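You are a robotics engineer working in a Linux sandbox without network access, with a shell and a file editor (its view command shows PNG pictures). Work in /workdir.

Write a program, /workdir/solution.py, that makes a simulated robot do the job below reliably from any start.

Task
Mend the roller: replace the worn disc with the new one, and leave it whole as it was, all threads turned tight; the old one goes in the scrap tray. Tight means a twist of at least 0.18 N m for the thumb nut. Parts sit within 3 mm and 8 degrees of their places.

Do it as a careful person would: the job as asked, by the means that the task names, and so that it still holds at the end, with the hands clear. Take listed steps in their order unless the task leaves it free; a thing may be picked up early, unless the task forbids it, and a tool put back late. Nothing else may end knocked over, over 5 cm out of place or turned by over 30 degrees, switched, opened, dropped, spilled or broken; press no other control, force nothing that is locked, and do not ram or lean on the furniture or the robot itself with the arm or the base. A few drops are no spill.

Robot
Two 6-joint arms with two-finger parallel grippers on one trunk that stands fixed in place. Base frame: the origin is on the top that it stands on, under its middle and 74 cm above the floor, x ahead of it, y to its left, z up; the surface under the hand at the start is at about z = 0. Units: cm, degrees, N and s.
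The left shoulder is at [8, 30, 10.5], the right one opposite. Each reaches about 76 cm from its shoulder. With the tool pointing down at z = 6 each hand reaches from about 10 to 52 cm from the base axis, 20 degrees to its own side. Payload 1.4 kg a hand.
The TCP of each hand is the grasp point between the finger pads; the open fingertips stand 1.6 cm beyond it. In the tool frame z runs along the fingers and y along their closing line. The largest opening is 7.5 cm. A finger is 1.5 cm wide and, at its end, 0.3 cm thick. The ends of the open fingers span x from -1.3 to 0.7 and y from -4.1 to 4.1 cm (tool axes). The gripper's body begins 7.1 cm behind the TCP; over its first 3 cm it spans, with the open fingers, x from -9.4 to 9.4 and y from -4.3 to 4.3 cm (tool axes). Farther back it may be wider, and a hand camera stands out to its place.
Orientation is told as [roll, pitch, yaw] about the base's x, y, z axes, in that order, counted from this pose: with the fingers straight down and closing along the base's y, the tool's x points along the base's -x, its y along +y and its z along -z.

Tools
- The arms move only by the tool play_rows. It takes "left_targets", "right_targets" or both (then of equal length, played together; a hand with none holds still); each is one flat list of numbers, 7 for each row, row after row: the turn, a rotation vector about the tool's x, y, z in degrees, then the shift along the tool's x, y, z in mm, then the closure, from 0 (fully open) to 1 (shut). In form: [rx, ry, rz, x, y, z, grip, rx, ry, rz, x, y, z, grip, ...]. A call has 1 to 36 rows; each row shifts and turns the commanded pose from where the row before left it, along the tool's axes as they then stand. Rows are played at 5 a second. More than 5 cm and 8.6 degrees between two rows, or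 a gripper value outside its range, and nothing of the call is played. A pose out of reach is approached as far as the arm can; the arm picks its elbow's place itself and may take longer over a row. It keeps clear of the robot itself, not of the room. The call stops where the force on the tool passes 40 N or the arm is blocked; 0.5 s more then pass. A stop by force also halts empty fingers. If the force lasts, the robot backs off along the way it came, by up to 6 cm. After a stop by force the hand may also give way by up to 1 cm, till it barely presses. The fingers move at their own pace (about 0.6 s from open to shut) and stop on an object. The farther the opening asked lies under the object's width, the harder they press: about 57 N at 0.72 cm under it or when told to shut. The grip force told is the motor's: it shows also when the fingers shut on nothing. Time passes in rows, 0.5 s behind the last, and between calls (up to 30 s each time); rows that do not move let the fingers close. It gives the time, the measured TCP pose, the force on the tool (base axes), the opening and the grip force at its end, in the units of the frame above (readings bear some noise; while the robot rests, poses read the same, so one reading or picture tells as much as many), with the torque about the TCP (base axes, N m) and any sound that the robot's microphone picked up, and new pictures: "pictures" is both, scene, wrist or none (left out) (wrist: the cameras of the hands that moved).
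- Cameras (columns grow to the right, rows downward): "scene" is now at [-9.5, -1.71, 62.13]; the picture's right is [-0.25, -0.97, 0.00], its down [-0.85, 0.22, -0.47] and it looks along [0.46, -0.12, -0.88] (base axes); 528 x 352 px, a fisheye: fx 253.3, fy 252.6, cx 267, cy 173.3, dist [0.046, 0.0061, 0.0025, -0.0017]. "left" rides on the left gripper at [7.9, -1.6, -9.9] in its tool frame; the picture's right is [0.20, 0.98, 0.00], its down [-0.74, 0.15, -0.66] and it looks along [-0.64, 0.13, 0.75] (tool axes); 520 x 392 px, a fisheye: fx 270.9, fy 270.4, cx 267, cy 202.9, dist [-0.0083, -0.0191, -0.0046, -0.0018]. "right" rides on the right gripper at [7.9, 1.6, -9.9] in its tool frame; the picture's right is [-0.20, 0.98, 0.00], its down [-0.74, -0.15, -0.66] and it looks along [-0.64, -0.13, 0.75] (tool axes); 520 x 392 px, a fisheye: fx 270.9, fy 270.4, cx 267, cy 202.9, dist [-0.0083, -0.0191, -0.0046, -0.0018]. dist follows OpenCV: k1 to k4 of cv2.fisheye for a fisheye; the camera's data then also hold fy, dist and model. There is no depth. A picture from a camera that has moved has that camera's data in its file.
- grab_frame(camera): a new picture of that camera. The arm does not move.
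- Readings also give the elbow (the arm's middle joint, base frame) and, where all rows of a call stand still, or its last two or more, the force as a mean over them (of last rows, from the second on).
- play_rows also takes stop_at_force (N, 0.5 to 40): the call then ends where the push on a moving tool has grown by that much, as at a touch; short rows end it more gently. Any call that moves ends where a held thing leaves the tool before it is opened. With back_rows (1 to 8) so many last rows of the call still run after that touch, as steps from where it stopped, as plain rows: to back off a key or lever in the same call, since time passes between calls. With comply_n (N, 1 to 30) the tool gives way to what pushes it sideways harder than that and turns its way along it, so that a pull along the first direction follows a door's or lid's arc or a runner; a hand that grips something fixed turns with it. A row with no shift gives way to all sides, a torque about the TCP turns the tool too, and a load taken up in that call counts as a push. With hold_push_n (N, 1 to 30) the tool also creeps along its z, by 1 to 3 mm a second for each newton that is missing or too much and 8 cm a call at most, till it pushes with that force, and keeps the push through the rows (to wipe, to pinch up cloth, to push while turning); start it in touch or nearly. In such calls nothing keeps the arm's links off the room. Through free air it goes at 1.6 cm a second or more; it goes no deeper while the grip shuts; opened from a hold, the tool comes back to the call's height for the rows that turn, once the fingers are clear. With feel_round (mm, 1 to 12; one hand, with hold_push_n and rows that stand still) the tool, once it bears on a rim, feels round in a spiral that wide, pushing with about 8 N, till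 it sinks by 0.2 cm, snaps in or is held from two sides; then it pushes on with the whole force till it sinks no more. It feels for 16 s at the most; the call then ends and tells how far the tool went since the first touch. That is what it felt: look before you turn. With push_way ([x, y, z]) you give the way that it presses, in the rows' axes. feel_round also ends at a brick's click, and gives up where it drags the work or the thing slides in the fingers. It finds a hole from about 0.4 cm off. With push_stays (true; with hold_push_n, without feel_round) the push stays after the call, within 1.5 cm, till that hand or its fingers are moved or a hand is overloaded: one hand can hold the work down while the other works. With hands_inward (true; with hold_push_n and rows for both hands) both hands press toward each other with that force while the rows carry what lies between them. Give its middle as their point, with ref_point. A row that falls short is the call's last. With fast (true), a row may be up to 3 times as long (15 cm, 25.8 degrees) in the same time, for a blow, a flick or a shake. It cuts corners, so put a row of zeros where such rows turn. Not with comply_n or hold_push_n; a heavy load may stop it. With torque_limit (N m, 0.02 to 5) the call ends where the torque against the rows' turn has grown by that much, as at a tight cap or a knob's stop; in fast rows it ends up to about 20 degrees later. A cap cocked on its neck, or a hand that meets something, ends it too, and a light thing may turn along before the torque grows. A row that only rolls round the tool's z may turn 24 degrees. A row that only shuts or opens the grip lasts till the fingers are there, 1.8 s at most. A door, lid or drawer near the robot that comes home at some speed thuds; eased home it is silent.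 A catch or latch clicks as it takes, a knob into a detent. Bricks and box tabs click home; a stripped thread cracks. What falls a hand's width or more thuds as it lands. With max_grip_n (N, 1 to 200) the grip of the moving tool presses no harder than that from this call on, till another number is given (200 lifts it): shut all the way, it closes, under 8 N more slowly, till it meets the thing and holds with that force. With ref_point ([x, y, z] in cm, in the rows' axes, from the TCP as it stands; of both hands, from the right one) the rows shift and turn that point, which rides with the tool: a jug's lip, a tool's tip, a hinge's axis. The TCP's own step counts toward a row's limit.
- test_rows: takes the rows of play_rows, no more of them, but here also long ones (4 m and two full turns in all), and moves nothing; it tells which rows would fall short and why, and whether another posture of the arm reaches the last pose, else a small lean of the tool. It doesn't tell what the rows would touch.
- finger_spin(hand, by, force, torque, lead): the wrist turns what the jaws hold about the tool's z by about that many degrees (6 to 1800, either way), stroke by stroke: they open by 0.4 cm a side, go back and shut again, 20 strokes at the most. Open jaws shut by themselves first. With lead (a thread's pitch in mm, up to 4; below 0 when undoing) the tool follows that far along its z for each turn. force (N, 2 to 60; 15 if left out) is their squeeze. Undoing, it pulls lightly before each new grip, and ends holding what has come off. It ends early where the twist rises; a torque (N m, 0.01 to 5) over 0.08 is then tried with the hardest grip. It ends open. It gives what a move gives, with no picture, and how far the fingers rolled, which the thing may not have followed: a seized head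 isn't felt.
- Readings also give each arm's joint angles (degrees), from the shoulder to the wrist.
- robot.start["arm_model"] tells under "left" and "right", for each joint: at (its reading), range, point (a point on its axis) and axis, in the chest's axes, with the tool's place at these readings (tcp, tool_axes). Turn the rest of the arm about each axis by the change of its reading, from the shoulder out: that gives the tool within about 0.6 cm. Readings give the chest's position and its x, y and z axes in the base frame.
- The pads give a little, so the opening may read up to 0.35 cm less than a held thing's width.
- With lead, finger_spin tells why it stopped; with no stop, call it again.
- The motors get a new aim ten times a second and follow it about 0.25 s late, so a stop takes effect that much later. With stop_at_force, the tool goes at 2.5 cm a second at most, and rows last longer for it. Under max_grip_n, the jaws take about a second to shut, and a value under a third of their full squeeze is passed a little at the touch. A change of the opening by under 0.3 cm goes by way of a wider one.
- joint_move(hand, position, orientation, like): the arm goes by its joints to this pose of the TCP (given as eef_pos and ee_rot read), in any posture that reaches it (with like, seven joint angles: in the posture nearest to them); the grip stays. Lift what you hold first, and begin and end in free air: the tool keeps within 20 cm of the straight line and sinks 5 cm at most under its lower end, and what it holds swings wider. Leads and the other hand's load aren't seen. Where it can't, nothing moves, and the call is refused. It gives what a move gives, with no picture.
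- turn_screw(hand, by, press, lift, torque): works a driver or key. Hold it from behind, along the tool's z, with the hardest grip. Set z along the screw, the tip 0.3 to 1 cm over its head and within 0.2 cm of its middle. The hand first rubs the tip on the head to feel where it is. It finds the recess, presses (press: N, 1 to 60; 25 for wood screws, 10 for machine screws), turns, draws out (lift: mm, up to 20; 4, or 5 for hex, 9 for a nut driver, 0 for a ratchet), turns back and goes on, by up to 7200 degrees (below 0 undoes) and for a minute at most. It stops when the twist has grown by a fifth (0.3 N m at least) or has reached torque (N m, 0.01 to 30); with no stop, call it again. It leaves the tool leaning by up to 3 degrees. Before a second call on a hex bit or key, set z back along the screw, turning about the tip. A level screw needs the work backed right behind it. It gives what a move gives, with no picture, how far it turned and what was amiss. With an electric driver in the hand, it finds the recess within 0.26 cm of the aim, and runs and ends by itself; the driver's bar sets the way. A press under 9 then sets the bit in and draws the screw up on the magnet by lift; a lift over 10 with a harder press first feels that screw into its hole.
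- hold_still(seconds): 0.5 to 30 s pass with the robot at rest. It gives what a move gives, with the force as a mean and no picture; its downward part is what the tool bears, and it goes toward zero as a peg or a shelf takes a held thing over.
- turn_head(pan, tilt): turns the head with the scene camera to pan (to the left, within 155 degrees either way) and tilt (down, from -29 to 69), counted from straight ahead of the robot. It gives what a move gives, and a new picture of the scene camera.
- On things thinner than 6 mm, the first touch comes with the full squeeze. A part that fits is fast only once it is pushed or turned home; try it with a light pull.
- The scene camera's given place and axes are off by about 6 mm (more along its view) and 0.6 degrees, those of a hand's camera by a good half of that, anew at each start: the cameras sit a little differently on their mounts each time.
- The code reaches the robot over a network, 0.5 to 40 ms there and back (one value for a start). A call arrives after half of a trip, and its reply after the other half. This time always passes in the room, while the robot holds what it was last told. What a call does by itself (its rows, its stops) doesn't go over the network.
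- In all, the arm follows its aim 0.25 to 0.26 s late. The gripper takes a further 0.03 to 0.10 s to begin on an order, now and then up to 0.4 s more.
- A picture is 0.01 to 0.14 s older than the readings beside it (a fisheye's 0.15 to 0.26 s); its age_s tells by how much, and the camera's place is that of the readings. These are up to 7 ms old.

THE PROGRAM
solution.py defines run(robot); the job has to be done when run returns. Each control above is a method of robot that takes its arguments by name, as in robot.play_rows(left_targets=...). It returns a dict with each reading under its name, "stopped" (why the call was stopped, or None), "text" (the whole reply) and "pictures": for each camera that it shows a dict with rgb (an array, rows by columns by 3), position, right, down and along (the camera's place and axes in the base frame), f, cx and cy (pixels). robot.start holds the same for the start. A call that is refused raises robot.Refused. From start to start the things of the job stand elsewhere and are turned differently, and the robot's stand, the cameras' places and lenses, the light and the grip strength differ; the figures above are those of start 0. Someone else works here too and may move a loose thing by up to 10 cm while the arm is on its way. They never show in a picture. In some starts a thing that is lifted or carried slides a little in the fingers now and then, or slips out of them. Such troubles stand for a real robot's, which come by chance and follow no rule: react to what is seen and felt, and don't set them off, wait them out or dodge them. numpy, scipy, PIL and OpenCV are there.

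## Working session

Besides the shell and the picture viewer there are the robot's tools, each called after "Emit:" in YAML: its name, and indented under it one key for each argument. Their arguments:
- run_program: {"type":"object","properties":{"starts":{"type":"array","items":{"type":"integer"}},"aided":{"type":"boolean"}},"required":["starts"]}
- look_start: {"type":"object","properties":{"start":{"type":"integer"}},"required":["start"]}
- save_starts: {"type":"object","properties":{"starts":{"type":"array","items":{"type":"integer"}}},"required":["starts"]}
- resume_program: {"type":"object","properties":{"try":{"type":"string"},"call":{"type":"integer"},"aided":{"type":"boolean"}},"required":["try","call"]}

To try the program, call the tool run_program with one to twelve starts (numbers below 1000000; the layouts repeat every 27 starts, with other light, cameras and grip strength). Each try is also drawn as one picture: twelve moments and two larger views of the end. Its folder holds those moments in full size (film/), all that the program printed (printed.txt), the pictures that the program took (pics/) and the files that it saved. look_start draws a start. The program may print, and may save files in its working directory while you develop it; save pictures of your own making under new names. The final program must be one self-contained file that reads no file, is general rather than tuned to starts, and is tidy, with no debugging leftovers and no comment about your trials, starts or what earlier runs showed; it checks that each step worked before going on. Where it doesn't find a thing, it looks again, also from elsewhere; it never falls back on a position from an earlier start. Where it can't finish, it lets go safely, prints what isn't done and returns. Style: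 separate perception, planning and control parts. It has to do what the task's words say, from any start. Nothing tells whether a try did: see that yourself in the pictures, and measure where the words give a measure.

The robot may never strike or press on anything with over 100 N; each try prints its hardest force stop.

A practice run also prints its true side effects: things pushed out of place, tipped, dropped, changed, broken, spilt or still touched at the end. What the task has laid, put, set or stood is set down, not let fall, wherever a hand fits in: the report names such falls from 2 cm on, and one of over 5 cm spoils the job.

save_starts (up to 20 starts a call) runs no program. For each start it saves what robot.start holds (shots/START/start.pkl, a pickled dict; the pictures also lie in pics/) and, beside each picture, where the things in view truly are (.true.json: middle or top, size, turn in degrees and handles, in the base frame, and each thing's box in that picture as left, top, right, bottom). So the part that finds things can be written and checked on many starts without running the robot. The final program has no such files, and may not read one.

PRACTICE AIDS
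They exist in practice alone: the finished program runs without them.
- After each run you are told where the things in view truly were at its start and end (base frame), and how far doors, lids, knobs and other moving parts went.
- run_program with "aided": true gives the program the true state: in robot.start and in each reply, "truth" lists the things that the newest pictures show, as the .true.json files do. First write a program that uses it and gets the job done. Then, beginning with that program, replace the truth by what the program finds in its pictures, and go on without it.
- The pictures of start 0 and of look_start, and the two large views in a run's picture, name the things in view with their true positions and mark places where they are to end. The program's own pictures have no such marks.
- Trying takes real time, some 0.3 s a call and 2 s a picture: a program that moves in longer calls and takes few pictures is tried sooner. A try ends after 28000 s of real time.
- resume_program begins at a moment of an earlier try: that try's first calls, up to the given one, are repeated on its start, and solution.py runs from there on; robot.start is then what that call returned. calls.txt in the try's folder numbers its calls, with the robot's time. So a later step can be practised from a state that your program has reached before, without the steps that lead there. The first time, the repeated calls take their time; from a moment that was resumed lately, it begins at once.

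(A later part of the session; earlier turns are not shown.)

```bash
cd /workdir; cat build.sh; wc -l src/*; cat src/f_job.py
```

```text
#!/bin/bash
# build.sh MAIN [final | checkpoint files...]: dev build keeps #DEV lines and the recorder
cd /workdir/src
M=$1; shift
if [ "$1" = final ]; then cat a_geom.py b_shapes.py c_*.py d_plan.py e_arm.py $M | grep -v '#DEV' > ../solution.py
else cat a_geom.py b_shapes.py c_*.py d_plan.py e_arm.py $M z_dev.py > ../solution.py
  cd ..; python3 -c "import sys;print('_CK =',{f:open(f,'rb').read().hex() for f in sys.argv[1:]})" "$@" >> solution.py; fi
python3 -m py_compile /workdir/solution.py
  123 src/a_geom.py
  103 src/b_shapes.py
  224 src/c_percep.py
   96 src/c_scene.py
  109 src/c_things.py
  331 src/d_plan.py
  243 src/e_arm.py
  510 src/f_job.py
   29 src/x1.py
   45 src/x2.py
   14 src/x3.py
   13 src/x4.py
   17 src/x5.py
   21 src/x6.py
   19 src/x7.py
   58 src/z_dev.py
 1955 total
# ======================================================================================
# The job
# ======================================================================================

PITCH = 0.125
THREAD_START = NUT_SEAT + 6 * PITCH  # where the loose nut rests on the stud
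HEX_SHOULDER = DISC_SEAT + 1.7       # where a disc rests that is not in line with the shaft
TIGHT = 0.18 + 0.27                  # N m: what is asked, and a margin for the wrist's friction
HEAD_POSES = ((0, 60), (-25, 62), (25, 62))
BRISK, GENTLE = {"fast": True, "turn_step": 18}, {"turn_step": 4.5}
ATTEMPTS = 8
# Offsets at which a part is tried on the stud; the camera is least sure along its view (x).
PROBES = [(x, y, 0) for x, y in ((0, 0), (0.15, 0), (-0.15, 0), (0, 0.15), (0, -0.15), (0.3, 0),
                                 (-0.3, 0))]


class Job:
    def __init__(self, robot):
        if robot.start['time'] > 0: return  #DEV
        self.robot, self.bench = robot, Bench()
        self.arms = {side: Arm(robot, side) for side in ("left", "right")}
        self.working = None  # the one arm that is over the bench

    # ---- moving about

    def travel(self, arm, goal):
        if self.working is not arm:
            self.withdraw()
            self.working = arm
        arm.travel(goal, self.bench.obstacles(arm.model))

    def withdraw(self):
        if self.working:
            self.travel(self.working, self.working.model.rest_pose())
            self.working = None

    def nearest_arm(self, *points):
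        return min(self.arms.values(),
                   key=lambda arm: length(np.array(points) - arm.kinematics.foot).max())

    # ---- looking

    def cover_fixtures(self, picture, own_arm=None):
        """Blank out the robot, the roller and the leaflet, whose print shows the same parts."""
        strings, bench = [TRUNK_BALLS], self.bench
        for arm in self.arms.values():
            strings += arm.model.balls(arm.joints, arm.hand)[:1 if arm is own_arm else 3]
        picture.cover([(DARK, cylinder(radius, -radius, radius, 8) + centre)
                       for *centre, radius in np.vstack(strings)], 2)
        for frame, shape in ((bench.stand, bench.roller_shape()), (bench.leaflet, LEAFLET)):
            if frame is not None:
                picture.cover(placed(shape, frame), 2)
        if own_arm and own_arm.load:
            picture.cover(placed(vague(own_arm.load), own_arm.held), 4)
        return picture

    def head_pictures(self):
        for pan, tilt in HEAD_POSES:
            self.withdraw()
            reply = self.robot.turn_head(pan=pan, tilt=tilt)
            yield self.cover_fixtures(Picture(reply["pictures"]["scene"]))

    def look(self, arm, unsure=None):
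        """A hand camera's picture, located against the stand where that is in view."""
        picture, bench = arm.look(), self.bench
        shape = bench.roller_shape(but=unsure)
        if unsure:
            shape += [(UNSURE, cylinder(unsure.radius + 0.2, unsure.seat, STUD_TOP + 1.3))]
        if arm.load:
            shape += placed(vague(arm.load), inverse(bench.stand) @ arm.held)
        arm.calibration.learn(picture, arm.reading, arm.joints, shape, bench.stand)
        _cam(bench, arm, picture)  #DEV
        return picture

    def look_at_table(self, arm):
        return self.cover_fixtures(self.look(arm), arm)

    def overviews(self):
        """Pictures of the table from ever other places."""
        yield from self.head_pictures()
        for arm in self.arms.values():
            for lookout in self.bench.lookouts(arm.model):
                self.travel(arm, lookout)
                yield self.look_at_table(arm)

    def survey(self):
        """Draw the arms aside and find the things with the head's camera."""
        bench = self.bench
        for arm in self.arms.values():
            x, y, _ = arm.tool[:3, 3]
            arm.move(pose([min(x, arm.kinematics.foot[0] + 21), y, 14], TOOL_DOWN), step=3)
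            arm.travel(arm.model.rest_pose(), TRUNK_BALLS)
            bench.resting_arms[arm.side] = np.vstack(arm.model.balls(arm.joints, arm.hand))
        for picture in self.head_pictures():
            if bench.stand is None:
                bench.stand = find_stand(picture, bench.roller_shape())
            if bench.leaflet is None:
                bench.leaflet = find_leaflet(self.cover_fixtures(picture))
            if bench.tray is None:
                bench.tray = find_tray(self.cover_fixtures(picture))
            if bench.stand is not None and bench.tray is not None:
                bench.clutter = clutter_view(picture)
                self.spot(picture, NEW_DISC, WORK_AREA)
                return
        raise Trouble("the roller or the scrap tray was not found")

    def calibrate(self, arm):
        """Locate the arm's camera on its hand, and the hand against the roller."""
        bench = self.bench
        for lookout in bench.lookouts(arm.model):
            self.travel(arm, lookout)
            if arm.find_own_camera():
                break
        for lift in (0, 2, 4):
            self.travel(arm, shifted(bench.side_view(arm.model), lift * UP))
            if self.look(arm).located:
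                break
        else:
            raise Trouble(f"the {arm.side} hand's camera does not make out the roller")
        for swing in (35, -35, 0):
            self.travel(arm, bench.top_view(arm.model, swing))
            self.look(arm)

    def prepare(self):
        self.survey()
        first_needed = self.nearest_arm(self.bench.on_axis())
        for arm in sorted(self.arms.values(), key=lambda arm: arm is first_needed):
            self.calibrate(arm)
        if NEW_DISC not in self.bench.lying:
            next(self.search(NEW_DISC))

    def spot(self, picture, part, region):
        """Note the place where a picture seems to show a part."""
        patch = spot_part(picture, part, region)
        if patch is not None:
            self.bench.lying[part] = upright(patch, self.bench.floor(patch))
        return patch is not None

    def search(self, part):
        """Look from ever other places; each step notes a new place where the part may be."""
        region = WORK_AREA.copy()
        for picture in self.overviews():
            if self.spot(picture, part, region):
                region &= length(TABLE - self.bench.lying[part][:3, 3]) > 2 * part.radius
                yield
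        raise Trouble(f"the {part.name} was not found within reach")

    def sight(self, arm, part):
        """Look for a lying part with the hand camera; how far its pose is from what was thought."""
        picture, expected = self.look_at_table(arm), self.bench.lying.pop(part)
        frame = find_part(picture, part, expected, self.bench.floor)
        if frame is None:
            return np.inf
        self.bench.lying[part] = frame
        return length((frame - expected)[:2, 3]) + 2 * length((frame - expected)[:3, 2])

    def sight_on_shaft(self, arm, part):
        """Note whether a part is on the shaft and how high; True if it is on its seat."""
        bench = self.bench
        heights = {NUT: (NUT_SEAT, (NUT_SEAT + THREAD_START) / 2, THREAD_START),
                   NEW_DISC: (DISC_SEAT, HEX_SHOULDER)}.get(part, (part.seat,))
        for swing in (0, 40, -40):
            self.travel(arm, bench.top_view(arm.model, swing))
            picture = self.look(arm, unsure=part)
            for height in heights:
                fit = fit_part(picture, part, bench.on_shaft(height), (0.05, 0.3, 0.5),
                               placed(bench.roller_shape(but=part), bench.stand))
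                if fit and abs(fit.frame[2, 3] - height) < 0.35:
                    seated = abs(fit.frame[2, 3] - part.seat) < 0.25
                    bench.mounted[part] = part.seat if seated else fit.frame[2, 3]
                    return seated
        bench.mounted.pop(part, None)
        return False

    def sight_load(self, arm, view):
        """Measure how the held part sits in the fingers; False if it is not made out."""
        arm.move(view)
        picture, roller = self.look(arm), placed(self.bench.roller_shape(), self.bench.stand)
        fit = fit_part(picture, arm.load, arm.held, (0.1, 0.1, 0.5), roller)
        if not fit or length(fit.frame[:3, 3] - arm.held[:3, 3]) > 0.3:
            fit = fit_part(picture, arm.load, arm.held, (0.5, 0.5, 6), roller)
        if fit:
            arm.in_hand = inverse(arm.tool) @ fit.frame
        note('held', _pp(arm.held), 'off axis', transform(inverse(self.bench.stand), arm.held[:3, 3]))  #DEV
        return bool(fit)

    # ---- taking hold

    def take(self, part):
        """Get a part into a hand from wherever it is; the arm that then holds it."""
        bench = self.bench
        if self.working and self.working.load is part:
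            return self.working
        if part not in bench.mounted:
            return self.pick_up(part)
        also = [bench.tray[:3, 3]] if part is WORN_DISC else []
        arm = self.nearest_arm(bench.on_axis(), *also)
        if part is NUT:
            self.unscrew(arm)
        else:
            self.pull_off(arm, part)
        return arm

    def pick_up(self, part):
        bench, search = self.bench, self.search(part)
        for _ in range(2 * ATTEMPTS):
            if part not in bench.lying:
                next(search)
            plan = bench.plan_pick([arm.model for arm in self.arms.values()], part)
            if plan is None:
                del bench.lying[part]
                continue
            arm = self.arms[plan[0].side]
            arm.set_opening(part.opening)
            if (self.close_in(arm, part, plan[1:])
                    and arm.grasp(part, bench.lying[part], part.height - 0.4)):
                del bench.lying[part]
                arm.rise(HOVER)
                return arm
            arm.set_opening(part.opening)
            arm.rise(max(0, HOVER + 2 - arm.tool[2, 3]))
        raise Trouble(f"the {part.name} could not be picked up")

    def close_in(self, arm, part, way):
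        """Bring the fingers round a lying part, looking on the way; False if it was moved."""
        def grip(lift):
            return shifted(self.bench.grip_on(part, self.bench.lying[part], *way), lift * UP)

        self.travel(arm, grip(HOVER))
        for lift, leeway in ((part.height + 1, 2.0), (0.3, 0.8)):
            if self.sight(arm, part) > leeway:
                return False
            arm.move(grip(lift + 2), grip(lift), step=1.5)
        if self.sight(arm, part) > 0.8:
            return False
        arm.settle(grip(0))
        return True

    def reach_over_shaft(self, arm, part, grip):
        arm.set_opening(part.opening)
        above = STUD_TOP + 1.5 - self.bench.mounted[part]
        self.travel(arm, shifted(grip, above * UP))
        self.look(arm)
        arm.move(shifted(grip, 0.2 * UP), step=1)

    def pull_off(self, arm, part):
        bench = self.bench
        frame = bench.on_shaft(bench.mounted[part])
        grip = bench.grip_on(part, frame, arm.model.facing(bench.on_axis()),
                             bench.lean_at_roller(arm.model, part))
        self.reach_over_shaft(arm, part, grip)
        arm.settle(grip)
        del bench.mounted[part]
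        if not arm.grasp(part, frame, 2 * part.radius - 0.6):
            raise Slip(f"the fingers did not find the {part.name} on the shaft")
        arm.move(shifted(grip, (STUD_TOP + 1.5 - frame[2, 3]) * UP), step=0.5)

    # ---- putting down

    def stand_on(self, arm, spot, yaw):
        """Lower the held part until it stands, and let go."""
        part = arm.load
        goal = setting_down(part, arm.in_hand, spot, yaw)
        arm.move(shifted(goal, 4 * UP), shifted(goal, 0.6 * UP), step=1.5)
        if not arm.sink(shifted(goal, -2.5 * UP), 0.3, steer=False):
            raise Trouble(f"nothing bears the {part.name} where it was to be set down")
        self.bench.lying[part] = goal @ arm.in_hand
        arm.release()
        arm.rise(HOVER)

    def park(self, arm):
        bench = self.bench
        for _ in range(ATTEMPTS):
            way = bench.plan_parking(arm.model, arm.load, arm.in_hand)
            if way is None:
                break
            self.travel(arm, shifted(setting_down(arm.load, arm.in_hand, *way), HOVER * UP))
            near = length(TABLE - way[0]) < arm.load.radius + 2
            in_the_way = clutter_view(self.look_at_table(arm)) & near
            note('clutter', in_the_way.sum())  #DEV
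            if in_the_way.sum() * CELL ** 2 < 1:
                return self.stand_on(arm, *way)
            bench.clutter |= in_the_way
        raise Trouble(f"there is no room to put down the {arm.load.name}")

    def put_in_tray(self, arm):
        bench = self.bench
        for _ in range(ATTEMPTS):
            way = bench.plan_scrapping(arm.model, arm.in_hand)
            if way is None:
                return self.park(arm)
            self.travel(arm, shifted(setting_down(arm.load, arm.in_hand, *way), HOVER * UP))
            expected, tray = bench.tray, fit_tray(self.look_at_table(arm), bench.tray)
            if tray is None:
                tray = next((found for found in map(find_tray, self.overviews())
                             if found is not None), None)
            if tray is None:
                break
            bench.tray = tray
            if self.working is arm and length(twist_between(expected, tray) * [1, 1, 0, 0, 0, 7]) < 2:
                return self.stand_on(arm, tray[:3, 3] + TRAY_FLOOR * UP, way[1])
        raise Trouble("the scrap tray was not found again")

    def thread_on(self, arm):
        """Get the held part over the stud's tip; False if it first needs a better grip."""
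        bench, part = self.bench, arm.load
        yaw = bench.mounting_yaw(part, arm.in_hand, arm.model.facing(bench.on_axis()))

        def above_tip(lift, aside=(0, 0, 0)):
            point = bench.on_axis(STUD_TOP + lift) + turn(UP * yaw * DEG) @ aside
            return carrying(arm.in_hand, point, yaw)

        def in_reach():
            tool = above_tip(1.5)
            return tilt_of(tool) > 175 - MAX_LEAN and arm.model.solve(tool)[1] > 1

        if not in_reach():
            return False
        self.travel(arm, above_tip(1.5))
        for aside in PROBES:
            if not any(self.sight_load(arm, above_tip(1.5, (-back, 0, 0))) for back in (0, 2, 5)):
                break
            yaw = bench.mounting_yaw(part, arm.in_hand, yaw)
            if not in_reach():
                break
            arm.move(above_tip(1.2, aside), above_tip(0.7, aside))
            arm.sink(above_tip(-0.4, aside), 0.15, steer=True)
            note('probe', aside, arm.held[2, 3])  #DEV
            if arm.held[2, 3] < STUD_TOP - 0.3:
                return True
            arm.move(above_tip(1.5))
        return False

    def slide_down(self, arm, height):
        """Lower the held part on the shaft, turning it to and fro where it catches."""
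        yaw = arm.yaw
        for twist in (6, 12, 35, 0):
            arm.sink(carrying(arm.in_hand, self.bench.on_axis(height - 0.5), yaw), 0.3, steer=False)
            if arm.held[2, 3] < height + 0.4:
                break
            pressing = self.bench.on_axis(arm.held[2, 3] - 0.4)
            arm.move(*[carrying(arm.in_hand, pressing, yaw + angle) for angle in (twist, -twist, 0)],
                     turn_step=2, torque_limit=0.25)

    # ---- the nut

    def nut_grip(self, arm):
        """How the nut sits in the fingers when they take it on the stud."""
        lean = self.bench.lean_at_roller(arm.model, NUT)
        return inverse(hand_pose(NUT.tip_height * UP, 0, lean))

    def stroke_angle(self, arm):
        return wrap(arm.yaw - arm.model.facing(self.bench.on_axis()))

    def swing(self, arm, heights, angles, **options):
        """Turn the hand about the shaft, with the nut's place in it at the given heights."""
        facing = arm.model.facing(self.bench.on_axis())
        count = int(abs(angles[1] - angles[0]) / options.get("turn_step", 8) / 0.9) + 2
        return arm.move(*[carrying(arm.in_hand, self.bench.on_axis(height), facing + angle)
                          for height, angle in zip(np.linspace(*heights, count),
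                                                   np.linspace(*angles, count))][1:], **options)

    def regrip_nut(self, arm, height, angle, grip_force, look):
        """Swing the open hand to angle and shut the fingers on the nut."""
        self.swing(arm, (height, height), (self.stroke_angle(arm), angle), fast=True, turn_step=24)
        if look:
            self.look(arm, unsure=NUT)
            arm.settle(carrying(arm.in_hand, self.bench.on_axis(height), arm.yaw))
        arm.set_opening(0, max_grip_n=grip_force)
        if abs(arm.opening - 2 * NUT.radius) > 0.5:
            raise Slip("the fingers did not find the thumb nut on the stud")

    def let_go_of_nut(self, arm, height):
        unstrained = arm.as_read(carrying(arm.in_hand, self.bench.on_axis(height), arm.yaw))
        arm.load, arm.in_hand = None, self.nut_grip(arm)
        arm.play([unstrained] * 2, [1.0, arm.closure_for(NUT.opening)], max_grip_n=FIRM_GRIP)

    def unscrew(self, arm):
        """Undo the nut stroke by stroke, pulling lightly, until it comes away."""
        bench, half = self.bench, STROKE / 2
        height, arm.in_hand = bench.mounted[NUT], self.nut_grip(arm)
        self.reach_over_shaft(arm, NUT, carrying(arm.in_hand, bench.on_axis(height),
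                                                 arm.model.facing(bench.on_axis())))
        del bench.mounted[NUT]
        for stroke in range(30):
            self.regrip_nut(arm, height, -half, FIRM_GRIP, look=stroke % 8 == 0)
            before = arm.tool
            self.swing(arm, (height, height + 0.8), (-half, half), **(BRISK if stroke else {}))
            note('rise', stroke, arm.tool[2, 3] - before[2, 3])  #DEV
            if arm.tool[2, 3] - before[2, 3] > 0.2:
                self.swing(arm, (height + 0.8, height + 1.4), (half, half - 4))
            if arm.tool[2, 3] - before[2, 3] > 0.6:
                arm.load, arm.in_hand = NUT, inverse(before) @ bench.on_shaft(height)
                self.swing(arm, (height + 1.4, STUD_TOP + 1.5), (half, 0))
                return
            height = min(height + PITCH * STROKE / 360, THREAD_START + 0.2)
            self.let_go_of_nut(arm, height)
        raise Trouble("the thumb nut does not come off")

    def screw_down(self, arm):
        """Run the nut down with a light grip, the last part by feel; True once it is tight."""
        half, height, running = STROKE / 2, THREAD_START, True
        for stroke in range(24):
            first, tight = self.stroke_angle(arm), False
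            if running:
                free = self.swing(arm, (height - 0.3,) * 2, (first, -half), max_grip_n=LIGHT_GRIP,
                                  torque_limit=0.2, **(BRISK if stroke else GENTLE))
            else:
                free, tight = True, self.tighten(arm, height)
            height = max(height - PITCH * (first - self.stroke_angle(arm)) / 360, NUT.seat)
            note('stroke', stroke, free, self.stroke_angle(arm), height, _pp(arm.held))  #DEV
            self.let_go_of_nut(arm, height)
            if tight:
                return True
            running = free and height > NUT.seat + PITCH * (STROKE + 20) / 360
            self.regrip_nut(arm, height, half, LIGHT_GRIP if running else FIRM_GRIP,
                            look=stroke % 6 == 0 or not running)
        self.let_go_of_nut(arm, height)
        return False

    def tighten(self, arm, height):
        """One stroke in small steps, with the torque read at rest; True once it is enough."""
        angle, step = STROKE / 2, 6
        while angle > -STROKE / 2:
            self.swing(arm, (height, height), (angle, angle - step), rest=2)
            note('tighten', angle, arm.torque[2], _tp(arm.tool))  #DEV
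            if arm.torque[2] > TIGHT:
                return True
            angle, step = angle - step, 6 if arm.torque[2] < TIGHT / 2 else 3
        return False

    # ---- the steps

    def persist(self, part, attempt):
        """Repeat an attempt on a part until it has worked, finding the part again after a slip."""
        for _ in range(ATTEMPTS):
            try:
                if attempt(part):
                    return
            except Slip as slip:
                print(slip)
                arm = self.working
                arm.set_opening(part.opening)
                self.travel(arm, self.bench.top_view(arm.model))
                self.sight_on_shaft(arm, part)
        raise Trouble(f"the {part.name} did not get to its place")

    def set_aside(self, part):
        self.park(self.take(part))
        return True

    def scrap(self, part):
        arm = self.take(part)
        self.put_in_tray(arm)
        self.sight(arm, part)
        return self.bench.in_tray(part)

    def mount(self, part):
        if part is not NUT and self.bench.mounted.get(part) == part.seat:
            return True
        arm, secure = self.take(part), True
        if not self.thread_on(arm):
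            self.park(arm)
            return False
        if part is NUT:
            self.slide_down(arm, THREAD_START)
            secure = self.screw_down(arm)
        else:
            self.slide_down(arm, part.seat)
            arm.release()
        arm.rise(STUD_TOP + 3.5 - arm.tool[2, 3])
        return self.sight_on_shaft(arm, part) and secure

    def steps(self):
        return [("find the things", self.prepare)] + [
            (f"{words} the {part.name}", partial(self.persist, part, attempt))
            for words, part, attempt in (
                ("take off", NUT, self.set_aside), ("take off", FLANGE, self.set_aside),
                ("scrap", WORN_DISC, self.scrap), ("fit", NEW_DISC, self.mount),
                ("fit", FLANGE, self.mount), ("fit and tighten", NUT, self.mount))
        ] + [("move the hands clear", self.withdraw)]

    def give_up(self):
        """Put down what is held, open the fingers and move the hands clear."""
        for arm in self.arms.values():
            with suppress(Trouble, self.robot.Refused):
                if arm.load:
                    self.park(arm)
                if arm is self.working:
                    arm.set_opening(arm.FULL_OPENING)
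                    arm.rise(3)
                    self.withdraw()


def run(robot):
    job = Job(robot)
    job, first = (job, 0) if robot.start['time'] == 0 else restore(robot)  #DEV
    steps = job.steps()
    for index, (_, step) in enumerate(steps):
        if index < first: continue  #DEV
        try:
            step()
            checkpoint(job, index + 1)  #DEV
        except (Trouble, robot.Refused) as trouble:
            note('TROUBLE', _tb.format_exc())  #DEV
            job.give_up()
            print(f"Stopped: {trouble}. Not done:", "; ".join(name for name, _ in steps[index:]))
            return
    print("The roller is mended, its nut is tight, and the worn disc is in the scrap tray.")
    return job  #DEV
```

```bash
cd /workdir; cat src/a_geom.py src/b_shapes.py src/c_percep.py
```

```text
"""Mend the roller: take off nut, flange and worn disc, fit the new disc, close it up again.

Lengths are in cm. A pose is a 4 x 4 matrix in the base frame; a twist is a shift and a
rotation vector (radians) about a named point. The roller's stand is the landmark: each hand
camera is located against it, which calibrates the arm that carries the camera.
"""
from contextlib import suppress
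from copy import copy
from dataclasses import dataclass
from functools import partial

import cv2
import numpy as np
from scipy.spatial.distance import cdist
from scipy.spatial.transform import Rotation


class Trouble(Exception):
    """A step that could not be done."""


class Slip(Trouble):
    """A part is not in the fingers where it should be."""


# ======================================================================================
# Geometry
# ======================================================================================

DEG = np.pi / 180
UP = np.array([0.0, 0.0, 1.0])
TOOL_DOWN = np.diag([-1.0, 1.0, -1.0])


def pose(position=(0, 0, 0), axes=np.eye(3)):
    result = np.eye(4)
    result[:3, :3], result[:3, 3] = axes, position
    return result


def inverse(frame):
    return pose(-frame[:3, :3].T @ frame[:3, 3], frame[:3, :3].T)


def transform(frame, points):
    return np.asarray(points, float) @ frame[:3, :3].T + frame[:3, 3]


def turn(vector):
    return cv2.Rodrigues(np.asarray(vector, float))[0]


def turn_of(axes):
    return Rotation.from_matrix(axes).as_rotvec()


def euler(roll, pitch, yaw):
    return Rotation.from_euler("xyz", [roll, pitch, yaw], degrees=True).as_matrix()


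def upright(xy, z=0.0, yaw=0.0):
    return pose([xy[0], xy[1], z], turn(UP * yaw * DEG))


def shifted(frame, shift):
    return pose(shift) @ frame


def turned(frame, vector, centre):
    axes = turn(vector)
    return pose(centre - axes @ centre, axes) @ frame


def twisted(frame, twist):
    """The frame after a twist about its own origin."""
    return pose(frame[:3, 3] + twist[:3], turn(twist[3:]) @ frame[:3, :3])


def twist_between(first, second):
    return np.r_[second[:3, 3] - first[:3, 3], turn_of(second[:3, :3] @ first[:3, :3].T)]


def bearing(vector):
    return np.arctan2(vector[1], vector[0]) / DEG


def heading(yaw):
    return np.array([np.cos(yaw * DEG), np.sin(yaw * DEG), 0.0])


def wrap(angle, period=360):
    return (angle + period / 2) % period - period / 2


def tilt_of(frame):
    return np.arccos(np.clip(frame[2, 2], -1, 1)) / DEG


def is_upright(frame):
    return tilt_of(frame) < 10


def length(vector):
    return np.linalg.norm(vector, axis=-1)


def spread(xy, z, tilt, yaw):
    """Covariance of a twist from its standard deviations in cm and degrees."""
    return np.diag(np.square([xy, xy, z, tilt * DEG, tilt * DEG, yaw * DEG]))


def first_good(candidates, rate, enough):
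    """The first candidate that rates well enough, else the best one; and its rating."""
    best = None, -np.inf
    for candidate in candidates:
        rating = rate(candidate)
        if rating >= enough:
            return candidate, rating
        if rating > best[1]:
            best = candidate, rating
    return best


# ======================================================================================
# Shapes: each is a list of convex solids, given as (colour, corner points)
# ======================================================================================

BACKDROP, GREEN, ORANGE, DARK, RED, METAL, SHINE, WHITE, UNSURE = range(9)

DISC_SEAT, FLANGE_SEAT, NUT_SEAT, STUD_TOP = 10.6, 12.6, 13.6, 15.0
TRAY_HALF, TRAY_FLOOR, TRAY_RIM = (7.5, 6.0), 0.4, 3.5
PLATE_HALF, PLATE_TOP = (3.97, 4.47), 1.2
LEAFLET_HALF_WIDTH = 21


def lathe(*profile, sides=40):
    """Corner points of a body of revolution from (radius, height) pairs."""
    angle = np.arange(sides) * 2 * np.pi / sides
    return np.vstack([np.c_[r * np.cos(angle), r * np.sin(angle), np.full(sides, z)]
                      for r, z in profile])


def cylinder(radius, low, high, sides=40):
    return lathe((radius, low), (radius, high), sides=sides)


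def box(half_x, half_y, low, high):
    return np.array([[x, y, z] for x in (-half_x, half_x) for y in (-half_y, half_y)
                     for z in (low, high)])


def placed(shape, frame):
    return [(colour, transform(frame, points)) for colour, points in shape]


def disc_shape():
    spoke = lathe((0.275, 1.5), (0.19, 2.79), sides=10)[:, [2, 0, 1]]
    return [(ORANGE, cylinder(1.66, 0, 2))] + [
        (ORANGE, transform(upright((0, 0), z, yaw), spoke))
        for yaw in range(10, 360, 20) for z in (0.35, 1.0, 1.65)]


def stand_shape():
    """The stand with the two lower discs and their spacers, which stay on."""
    (x, y), top, bevel = PLATE_HALF, PLATE_TOP, 0.19
    plate = np.vstack([box(x, y - bevel, bevel, top - bevel), box(x - bevel, y, bevel, top - bevel),
                       box(x - bevel, y - bevel, 0, top)])
    shape = [(GREEN, plate), (GREEN, box(1.16, 6.68, 0, 0.48)),
             (GREEN, lathe((2.49, top), (2.2, 4.18))), (WHITE, cylinder(2.18, 4.18, 5))]
    shape += [(WHITE, cylinder(0.45, 0.48, 0.79, 16) + [0, y, 0]) for y in (-5.73, 5.73)]
    for z in (5.0, 7.8):
        shape += placed(disc_shape() + [(WHITE, cylinder(1.55, 2, 2.8))], pose(UP * z))
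    return shape


def finger_shape(opening):
    """Both fingers in the tool frame."""
    tip = [[0.7, 0, 1.42], [0.7, 0.28, 1.42], [-0.46, 0, 1.4], [-0.46, 0.28, 1.4]]
    waist = [[0.7, 0.1, -0.9], [0.7, 0.76, -1.22], [-2.68, 0.1, -0.9]]
    root = [[0.7, 2.53, -5.47], [-5.72, 0.25, -4.9], [1.0, 0.3, -6.2], [0.7, 2.53, -6.2],
            [-6.0, 0.3, -7.0]]
    return [(DARK, (np.array(points) + [0, opening / 2, 0]) * [1, side, 1])
            for side in (-1, 1) for points in (tip + waist, waist + root)]


@dataclass(eq=False)
class Part:
    """A round part; its own frame has its origin in the middle of its underside."""
    name: str
    radius: float
    height: float
    seat: float        # height of its underside on the roller
    tip_height: float  # how far above its underside the fingertips end when they hold it
    shape: list

    @property
    def opening(self):
        """How wide the fingers are when they pass round it."""
        return min(2 * self.radius + 2, 7.5)

    def middle(self, frame):
        return transform(frame, UP * self.height / 2)

    def clearance(self, tilt):
        """How high its middle is above what it rests on, when its axis is tilted."""
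        return self.radius * abs(np.sin(tilt * DEG)) + self.height / 2 * abs(np.cos(tilt * DEG))


def vague(part):
    """A shape that stands for a part whose outline is not to be relied on."""
    return [(UNSURE, cylinder(part.radius + 0.2, -0.2, part.height + 0.1))]


NUT = Part("thumb nut", 1.72, 1.8, NUT_SEAT, 0.45,
           [(DARK, cylinder(1.0, 0, 0.6)), (DARK, cylinder(1.74, 0.6, 1.8))])
FLANGE = Part("end flange", 2.2, 1.0, FLANGE_SEAT, 0.25,
              [(METAL, cylinder(2.2, 0, 1)), (SHINE, cylinder(2.2, 1, 1))])
WORN_DISC = Part("worn disc", 2.8, 2.0, DISC_SEAT, 0.7, [(UNSURE, cylinder(2.9, 0, 2))])
NEW_DISC = Part("new disc", 2.8, 2.0, DISC_SEAT, 0.5, disc_shape())
STAND = stand_shape()
TRAY = [(RED, np.vstack([cylinder(0.8, 0, TRAY_RIM, 16) + corner
                         for corner in box(TRAY_HALF[0] - 0.8, TRAY_HALF[1] - 0.8, 0, 0)]))]
LEAFLET = [(UNSURE, np.array([[x, side * (LEAFLET_HALF_WIDTH + 1), z] for side in (-1, 1)
                              for x, z in ((0.5, 0), (13.5, 26.5), (19.5, 0))]))]


# ======================================================================================
# Perception
# ======================================================================================

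SUBPIXELS = 3
EDGE_NOISE = 0.6  # px; generous, as neighbouring edge points err alike
COLOUR_CODE = np.vstack([np.zeros(4), np.eye(4), np.zeros((4, 4))])
COLOUR_CODE[DARK] = -0.5, -0.5, 1, -0.5  # dark, and of no colour


class Picture:
    """A fisheye picture with its camera's pose and a map of each colour of interest."""

    def __init__(self, data):
        self.rgb = np.asarray(data["rgb"])
        self.focal = np.array([data["f"], data.get("fy", data["f"])])
        self.centre = np.array([data["cx"], data["cy"]])
        self.lens = np.r_[np.asarray(data["dist"])[::-1], 1.0]
        axes = np.array([data["right"], data["down"], data["along"]]).T
        self.camera = pose(data["position"], Rotation.from_matrix(axes).as_matrix())
        self.located = False  # whether the camera's pose has been checked against the landmark
        self.smooth = cv2.GaussianBlur(self.rgb.astype(np.float32), (0, 0), 0.6)
        rows, columns = np.indices(self.rgb.shape[:2])
        off_centre = np.hypot(rows - rows.mean(), columns - columns.mean())
        vignette = (self.smooth.max(2) < 20) & (off_centre > 0.46 * columns.shape[1])
        self.blind = cv2.dilate(vignette.astype(np.uint8), np.ones((7, 7))) > 0
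        self.colours = self._colour_maps()

    def _colour_maps(self):
        """How green, orange, dark and red each pixel is, the pale surroundings being white."""
        grey = self.smooth.mean(2)
        pale = (grey >= np.percentile(grey, 60)) & (grey <= np.percentile(grey, 90))
        self.balanced = self.smooth / np.median(self.smooth[pale], axis=0)
        r, g, b = np.moveaxis(self.balanced, 2, 0)
        green = ((g - r) / (g + r + 0.1) - 0.03) / 0.08
        warm = np.clip(((r - g) / (r + g + 0.1) - 0.08) / 0.17, 0, 1)
        dark = 1.6 * np.log(0.78 / (self.balanced.mean(2) + 0.03))
        red = warm * np.clip((0.16 - (g - b) / (np.abs(r - b) + 0.02)) / 0.08, 0, 1)
        return np.clip(np.dstack([green, warm, dark, red]), 0, [1, 1, 3, 1]).astype(np.float32)

    def project(self, points):
        local = transform(inverse(self.camera), points)
        radial = length(local[..., :2]) + 1e-12
        angle = np.arctan2(radial, local[..., 2])
        bent = angle * np.polyval(self.lens, np.minimum(angle, 1.3) ** 2)
        return local[..., :2] * (bent / radial)[..., None] * self.focal + self.centre

    def rays(self, pixels):
        flat = (np.asarray(pixels, float) - self.centre) / self.focal
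        angle = bent = length(flat) + 1e-12
        for _ in range(10):
            angle = bent / np.polyval(self.lens, angle ** 2)
        local = np.concatenate([flat * (np.sin(angle) / bent)[..., None],
                                np.cos(angle)[..., None]], axis=-1)
        return local @ self.camera[:3, :3].T

    def in_line_with(self, point, height):
        """The point at some height that is seen in the same place as the given one."""
        view = point - self.camera[:3, 3]
        return point + view * (height - point[2]) / view[2]

    def sees(self, pixels, margin=4):
        size = np.array(self.blind.shape[::-1])
        inside = ((pixels > margin) & (pixels < size - 1 - margin)).all(-1)
        return inside & ~lookup(self.blind, pixels)

    def cover(self, shape, margin):
        """Disregard what lies within margin pixels of a shape."""
        covered = (Drawing(self, shape).colours() != BACKDROP).astype(np.uint8)
        self.blind = self.blind | (cv2.dilate(covered, np.ones((2 * margin + 1,) * 2)) > 0)


def lookup(image, pixels):
    index = np.round(pixels).astype(int)
    return image[np.clip(index[..., 1], 0, image.shape[0] - 1),
                 np.clip(index[..., 0], 0, image.shape[1] - 1)]


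@dataclass
class Outline:
    """Points on the visible borders between solids of unlike colour."""
    points: np.ndarray
    pixels: np.ndarray
    normals: np.ndarray
    inner: np.ndarray
    outer: np.ndarray


class Drawing:
    """A shape as a picture's camera would see it."""

    def __init__(self, picture, shape):
        self.picture = picture
        self.colour_of = np.array([BACKDROP] + [colour for colour, _ in shape])
        self.solids = np.zeros(np.multiply(picture.blind.shape, SUBPIXELS), np.uint16)
        corners = np.vstack([points for _, points in shape])
        first = np.cumsum([0] + [len(points) for _, points in shape])
        local = transform(inverse(picture.camera), corners)
        flat = (local[:, :2] / np.maximum(local[:, 2:], 0.1)).astype(np.float32)
        pixels = picture.project(corners)
        samples = [np.zeros((0, 7))]
        # Of stacked solids, those nearer to the camera's height hide the others.
        height_gap = [abs(points[:, 2].mean() - picture.camera[2, 3]) for _, points in shape]
        for i in np.argsort(height_gap, kind="stable")[::-1]:
            if local[first[i]:first[i + 1], 2].min() < 0.1:
                continue
            hull = first[i] + cv2.convexHull(flat[first[i]:first[i + 1]], returnPoints=False)[:, 0]
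            hull = np.append(hull, hull[0])
            run = np.append(0, np.cumsum(length(np.diff(pixels[hull], axis=0))))
            sides = np.diff(corners[hull], axis=0)
            along = np.interp(np.arange(0.5, run[-1], 2.0), run, np.arange(len(hull)))
            side = along.astype(int)
            points = corners[hull[side]] + (along - side)[:, None] * sides[side]
            samples.append(np.column_stack([points, sides[side], np.full(len(side), i + 1)]))
            polygon = pixels[hull[:-1]]
            if run[-1] > 150:  # the lens bends long sides
                order = np.argsort(np.append(np.arange(len(sides)), along))
                polygon = np.vstack([polygon, picture.project(points)])[order]
            cv2.fillPoly(self.solids, [np.round(8 * self._fine(polygon)).astype(np.int32)],
                         int(i) + 1, shift=3)
        self.samples = np.vstack(samples)

    @staticmethod
    def _fine(pixels):
        return pixels * SUBPIXELS + SUBPIXELS // 2

    def colours(self):
        return self.colour_of[self.solids[1::SUBPIXELS, 1::SUBPIXELS]]

    def outline(self, count):
        """The outline of the first count solids; the others only hide them."""
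        samples = self.samples[self.samples[:, 6] <= count]
        points, solid = samples[:, :3], samples[:, 6].astype(int)
        pixels = self.picture.project(points)
        tangents = self.picture.project(points + 1e-3 * samples[:, 3:6]) - pixels
        normals = tangents[:, ::-1] * [1, -1] / (length(tangents)[:, None] + 1e-15)
        deep, near, out, far = (lookup(self.solids, self._fine(pixels + step * normals))
                                for step in (-2, -0.5, 0.7, 2))
        inner, outer = self.colour_of[solid], self.colour_of[out]
        keep = ((near == solid) & (self.colour_of[deep] == inner) & (self.colour_of[far] == outer)
                & (inner != outer) & (inner != UNSURE) & (outer != UNSURE)
                & self.picture.sees(pixels))
        return Outline(points[keep], pixels[keep], normals[keep], inner[keep], outer[keep])


def find_edges(picture, outline, reach):
    """Distance along each normal to the picture's best matching edge, and its weight."""
    steps = np.arange(-reach - 2, reach + 2.01, 0.5)
    probes = (outline.pixels[:, None] + steps[:, None] * outline.normals[:, None])
    probes = probes.astype(np.float32)
    rgb = cv2.remap(picture.smooth, probes, None, cv2.INTER_CUBIC)
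    colours = cv2.remap(picture.colours, probes, None, cv2.INTER_LINEAR)
    contrast = COLOUR_CODE[outline.inner] - COLOUR_CODE[outline.outer]
    likeness = np.einsum("nsk,nk->ns", colours, contrast)
    fitting = np.clip(likeness[:, :-8] - likeness[:, 8:], 0, 1)
    fitting[np.isin(outline.inner, (METAL, SHINE)) & ~contrast.any(1)] = 1
    slope = length(rgb[:, 2:] - rgb[:, :-2])[:, 2:-2]
    before, here, after = slope[:, :-2], slope[:, 1:-1], slope[:, 2:]
    steps = steps[4:-4]
    score = np.sqrt(here) * fitting * (here >= before) * (here >= after)
    score *= np.exp(-0.5 * (steps / reach) ** 2)
    best = np.arange(len(score)), score.argmax(1)
    bend = np.minimum(before[best] - 2 * here[best] + after[best], -1e-6)
    offset = steps[best[1]] + 0.25 * (before[best] - after[best]) / bend
    weight = (score[best] > 0) * (fitting[best] > 0.25) * np.clip((here[best] - 3) / 25, 0, 1)
    return np.where(weight > 0, offset, 0), weight


@dataclass
class Fit:
    frame: np.ndarray
    covariance: np.ndarray  # of a twist about the frame's origin
    matched: int            # outline points that lie on an edge of the picture
    share: float            # their share of all visible outline points


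def fit_shape(pictures, shape, prior, covariance, reaches, others=(), start=None):
    """Move a shape until its outline lies on the edges in the pictures."""
    frame = prior if start is None else start
    stiffness, visible = np.linalg.inv(covariance), 1
    for reach in reaches:
        rows = [np.zeros((0, 8))]
        for picture in pictures:
            outline = Drawing(picture, placed(shape, frame) + list(others)).outline(len(shape))
            if len(outline.points):
                moves = picture.project(outline.points + 1e-4 * np.eye(3)[:, None])
                by_shift = ((moves - outline.pixels) * outline.normals).sum(2).T / 1e-4
                by_turn = np.cross(outline.points - frame[:3, 3], by_shift)
                rows.append(np.column_stack([by_shift, by_turn,
                                             *find_edges(picture, outline, reach)]))
        rows = np.vstack(rows)
        visible = max(visible, len(rows))
        slopes, offset, found = rows[:, :6], rows[:, 6], rows[:, 7]
        pull, twist = stiffness @ twist_between(frame, prior), np.zeros(6)
        for scale in reach / np.array([1, 2, 4, 4, 4]):
            weight = found / (1 + ((offset - slopes @ twist) / scale) ** 2) ** 2
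            weight /= max(EDGE_NOISE, scale) ** 2
            information = stiffness + slopes.T @ (slopes * weight[:, None])
            twist = np.linalg.solve(information, slopes.T @ (weight * offset) + pull)
        frame = twisted(frame, twist)
    matched = int(((found > 0.05) & (np.abs(offset - slopes @ twist) < 0.8)).sum())
    return Fit(frame, np.linalg.inv(information), matched, matched / visible)


def slide_onto_colours(picture, shape, frame, reach):
    """The frame, moved across the view to where the shape's colours match best."""
    drawn = Drawing(picture, placed(shape, frame)).colours()
    left, top, width, height = cv2.boundingRect(cv2.dilate(
        (drawn != BACKDROP).astype(np.uint8), np.ones((17, 17))))
    if not width:
        return frame
    score = 0
    for colour in (GREEN, ORANGE):
        stencil = (drawn == colour).astype(np.float32)
        stencil = (stencil - 0.7 * cv2.blur(stencil, (21, 21)))[top:top + height, left:left + width]
        seen = np.pad(picture.colours[..., colour - 1], reach)
        seen = seen[top:top + height + 2 * reach, left:left + width + 2 * reach]
        score = score + cv2.matchTemplate(seen, stencil, cv2.TM_CCORR)
    middle = transform(frame, np.vstack([points for _, points in shape]).mean(0))
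    eye = picture.camera[:3, 3]
    ray = picture.rays(picture.project(middle) + cv2.minMaxLoc(score)[3] - reach)
    return shifted(frame, eye + ray * length(middle - eye) - middle)
```

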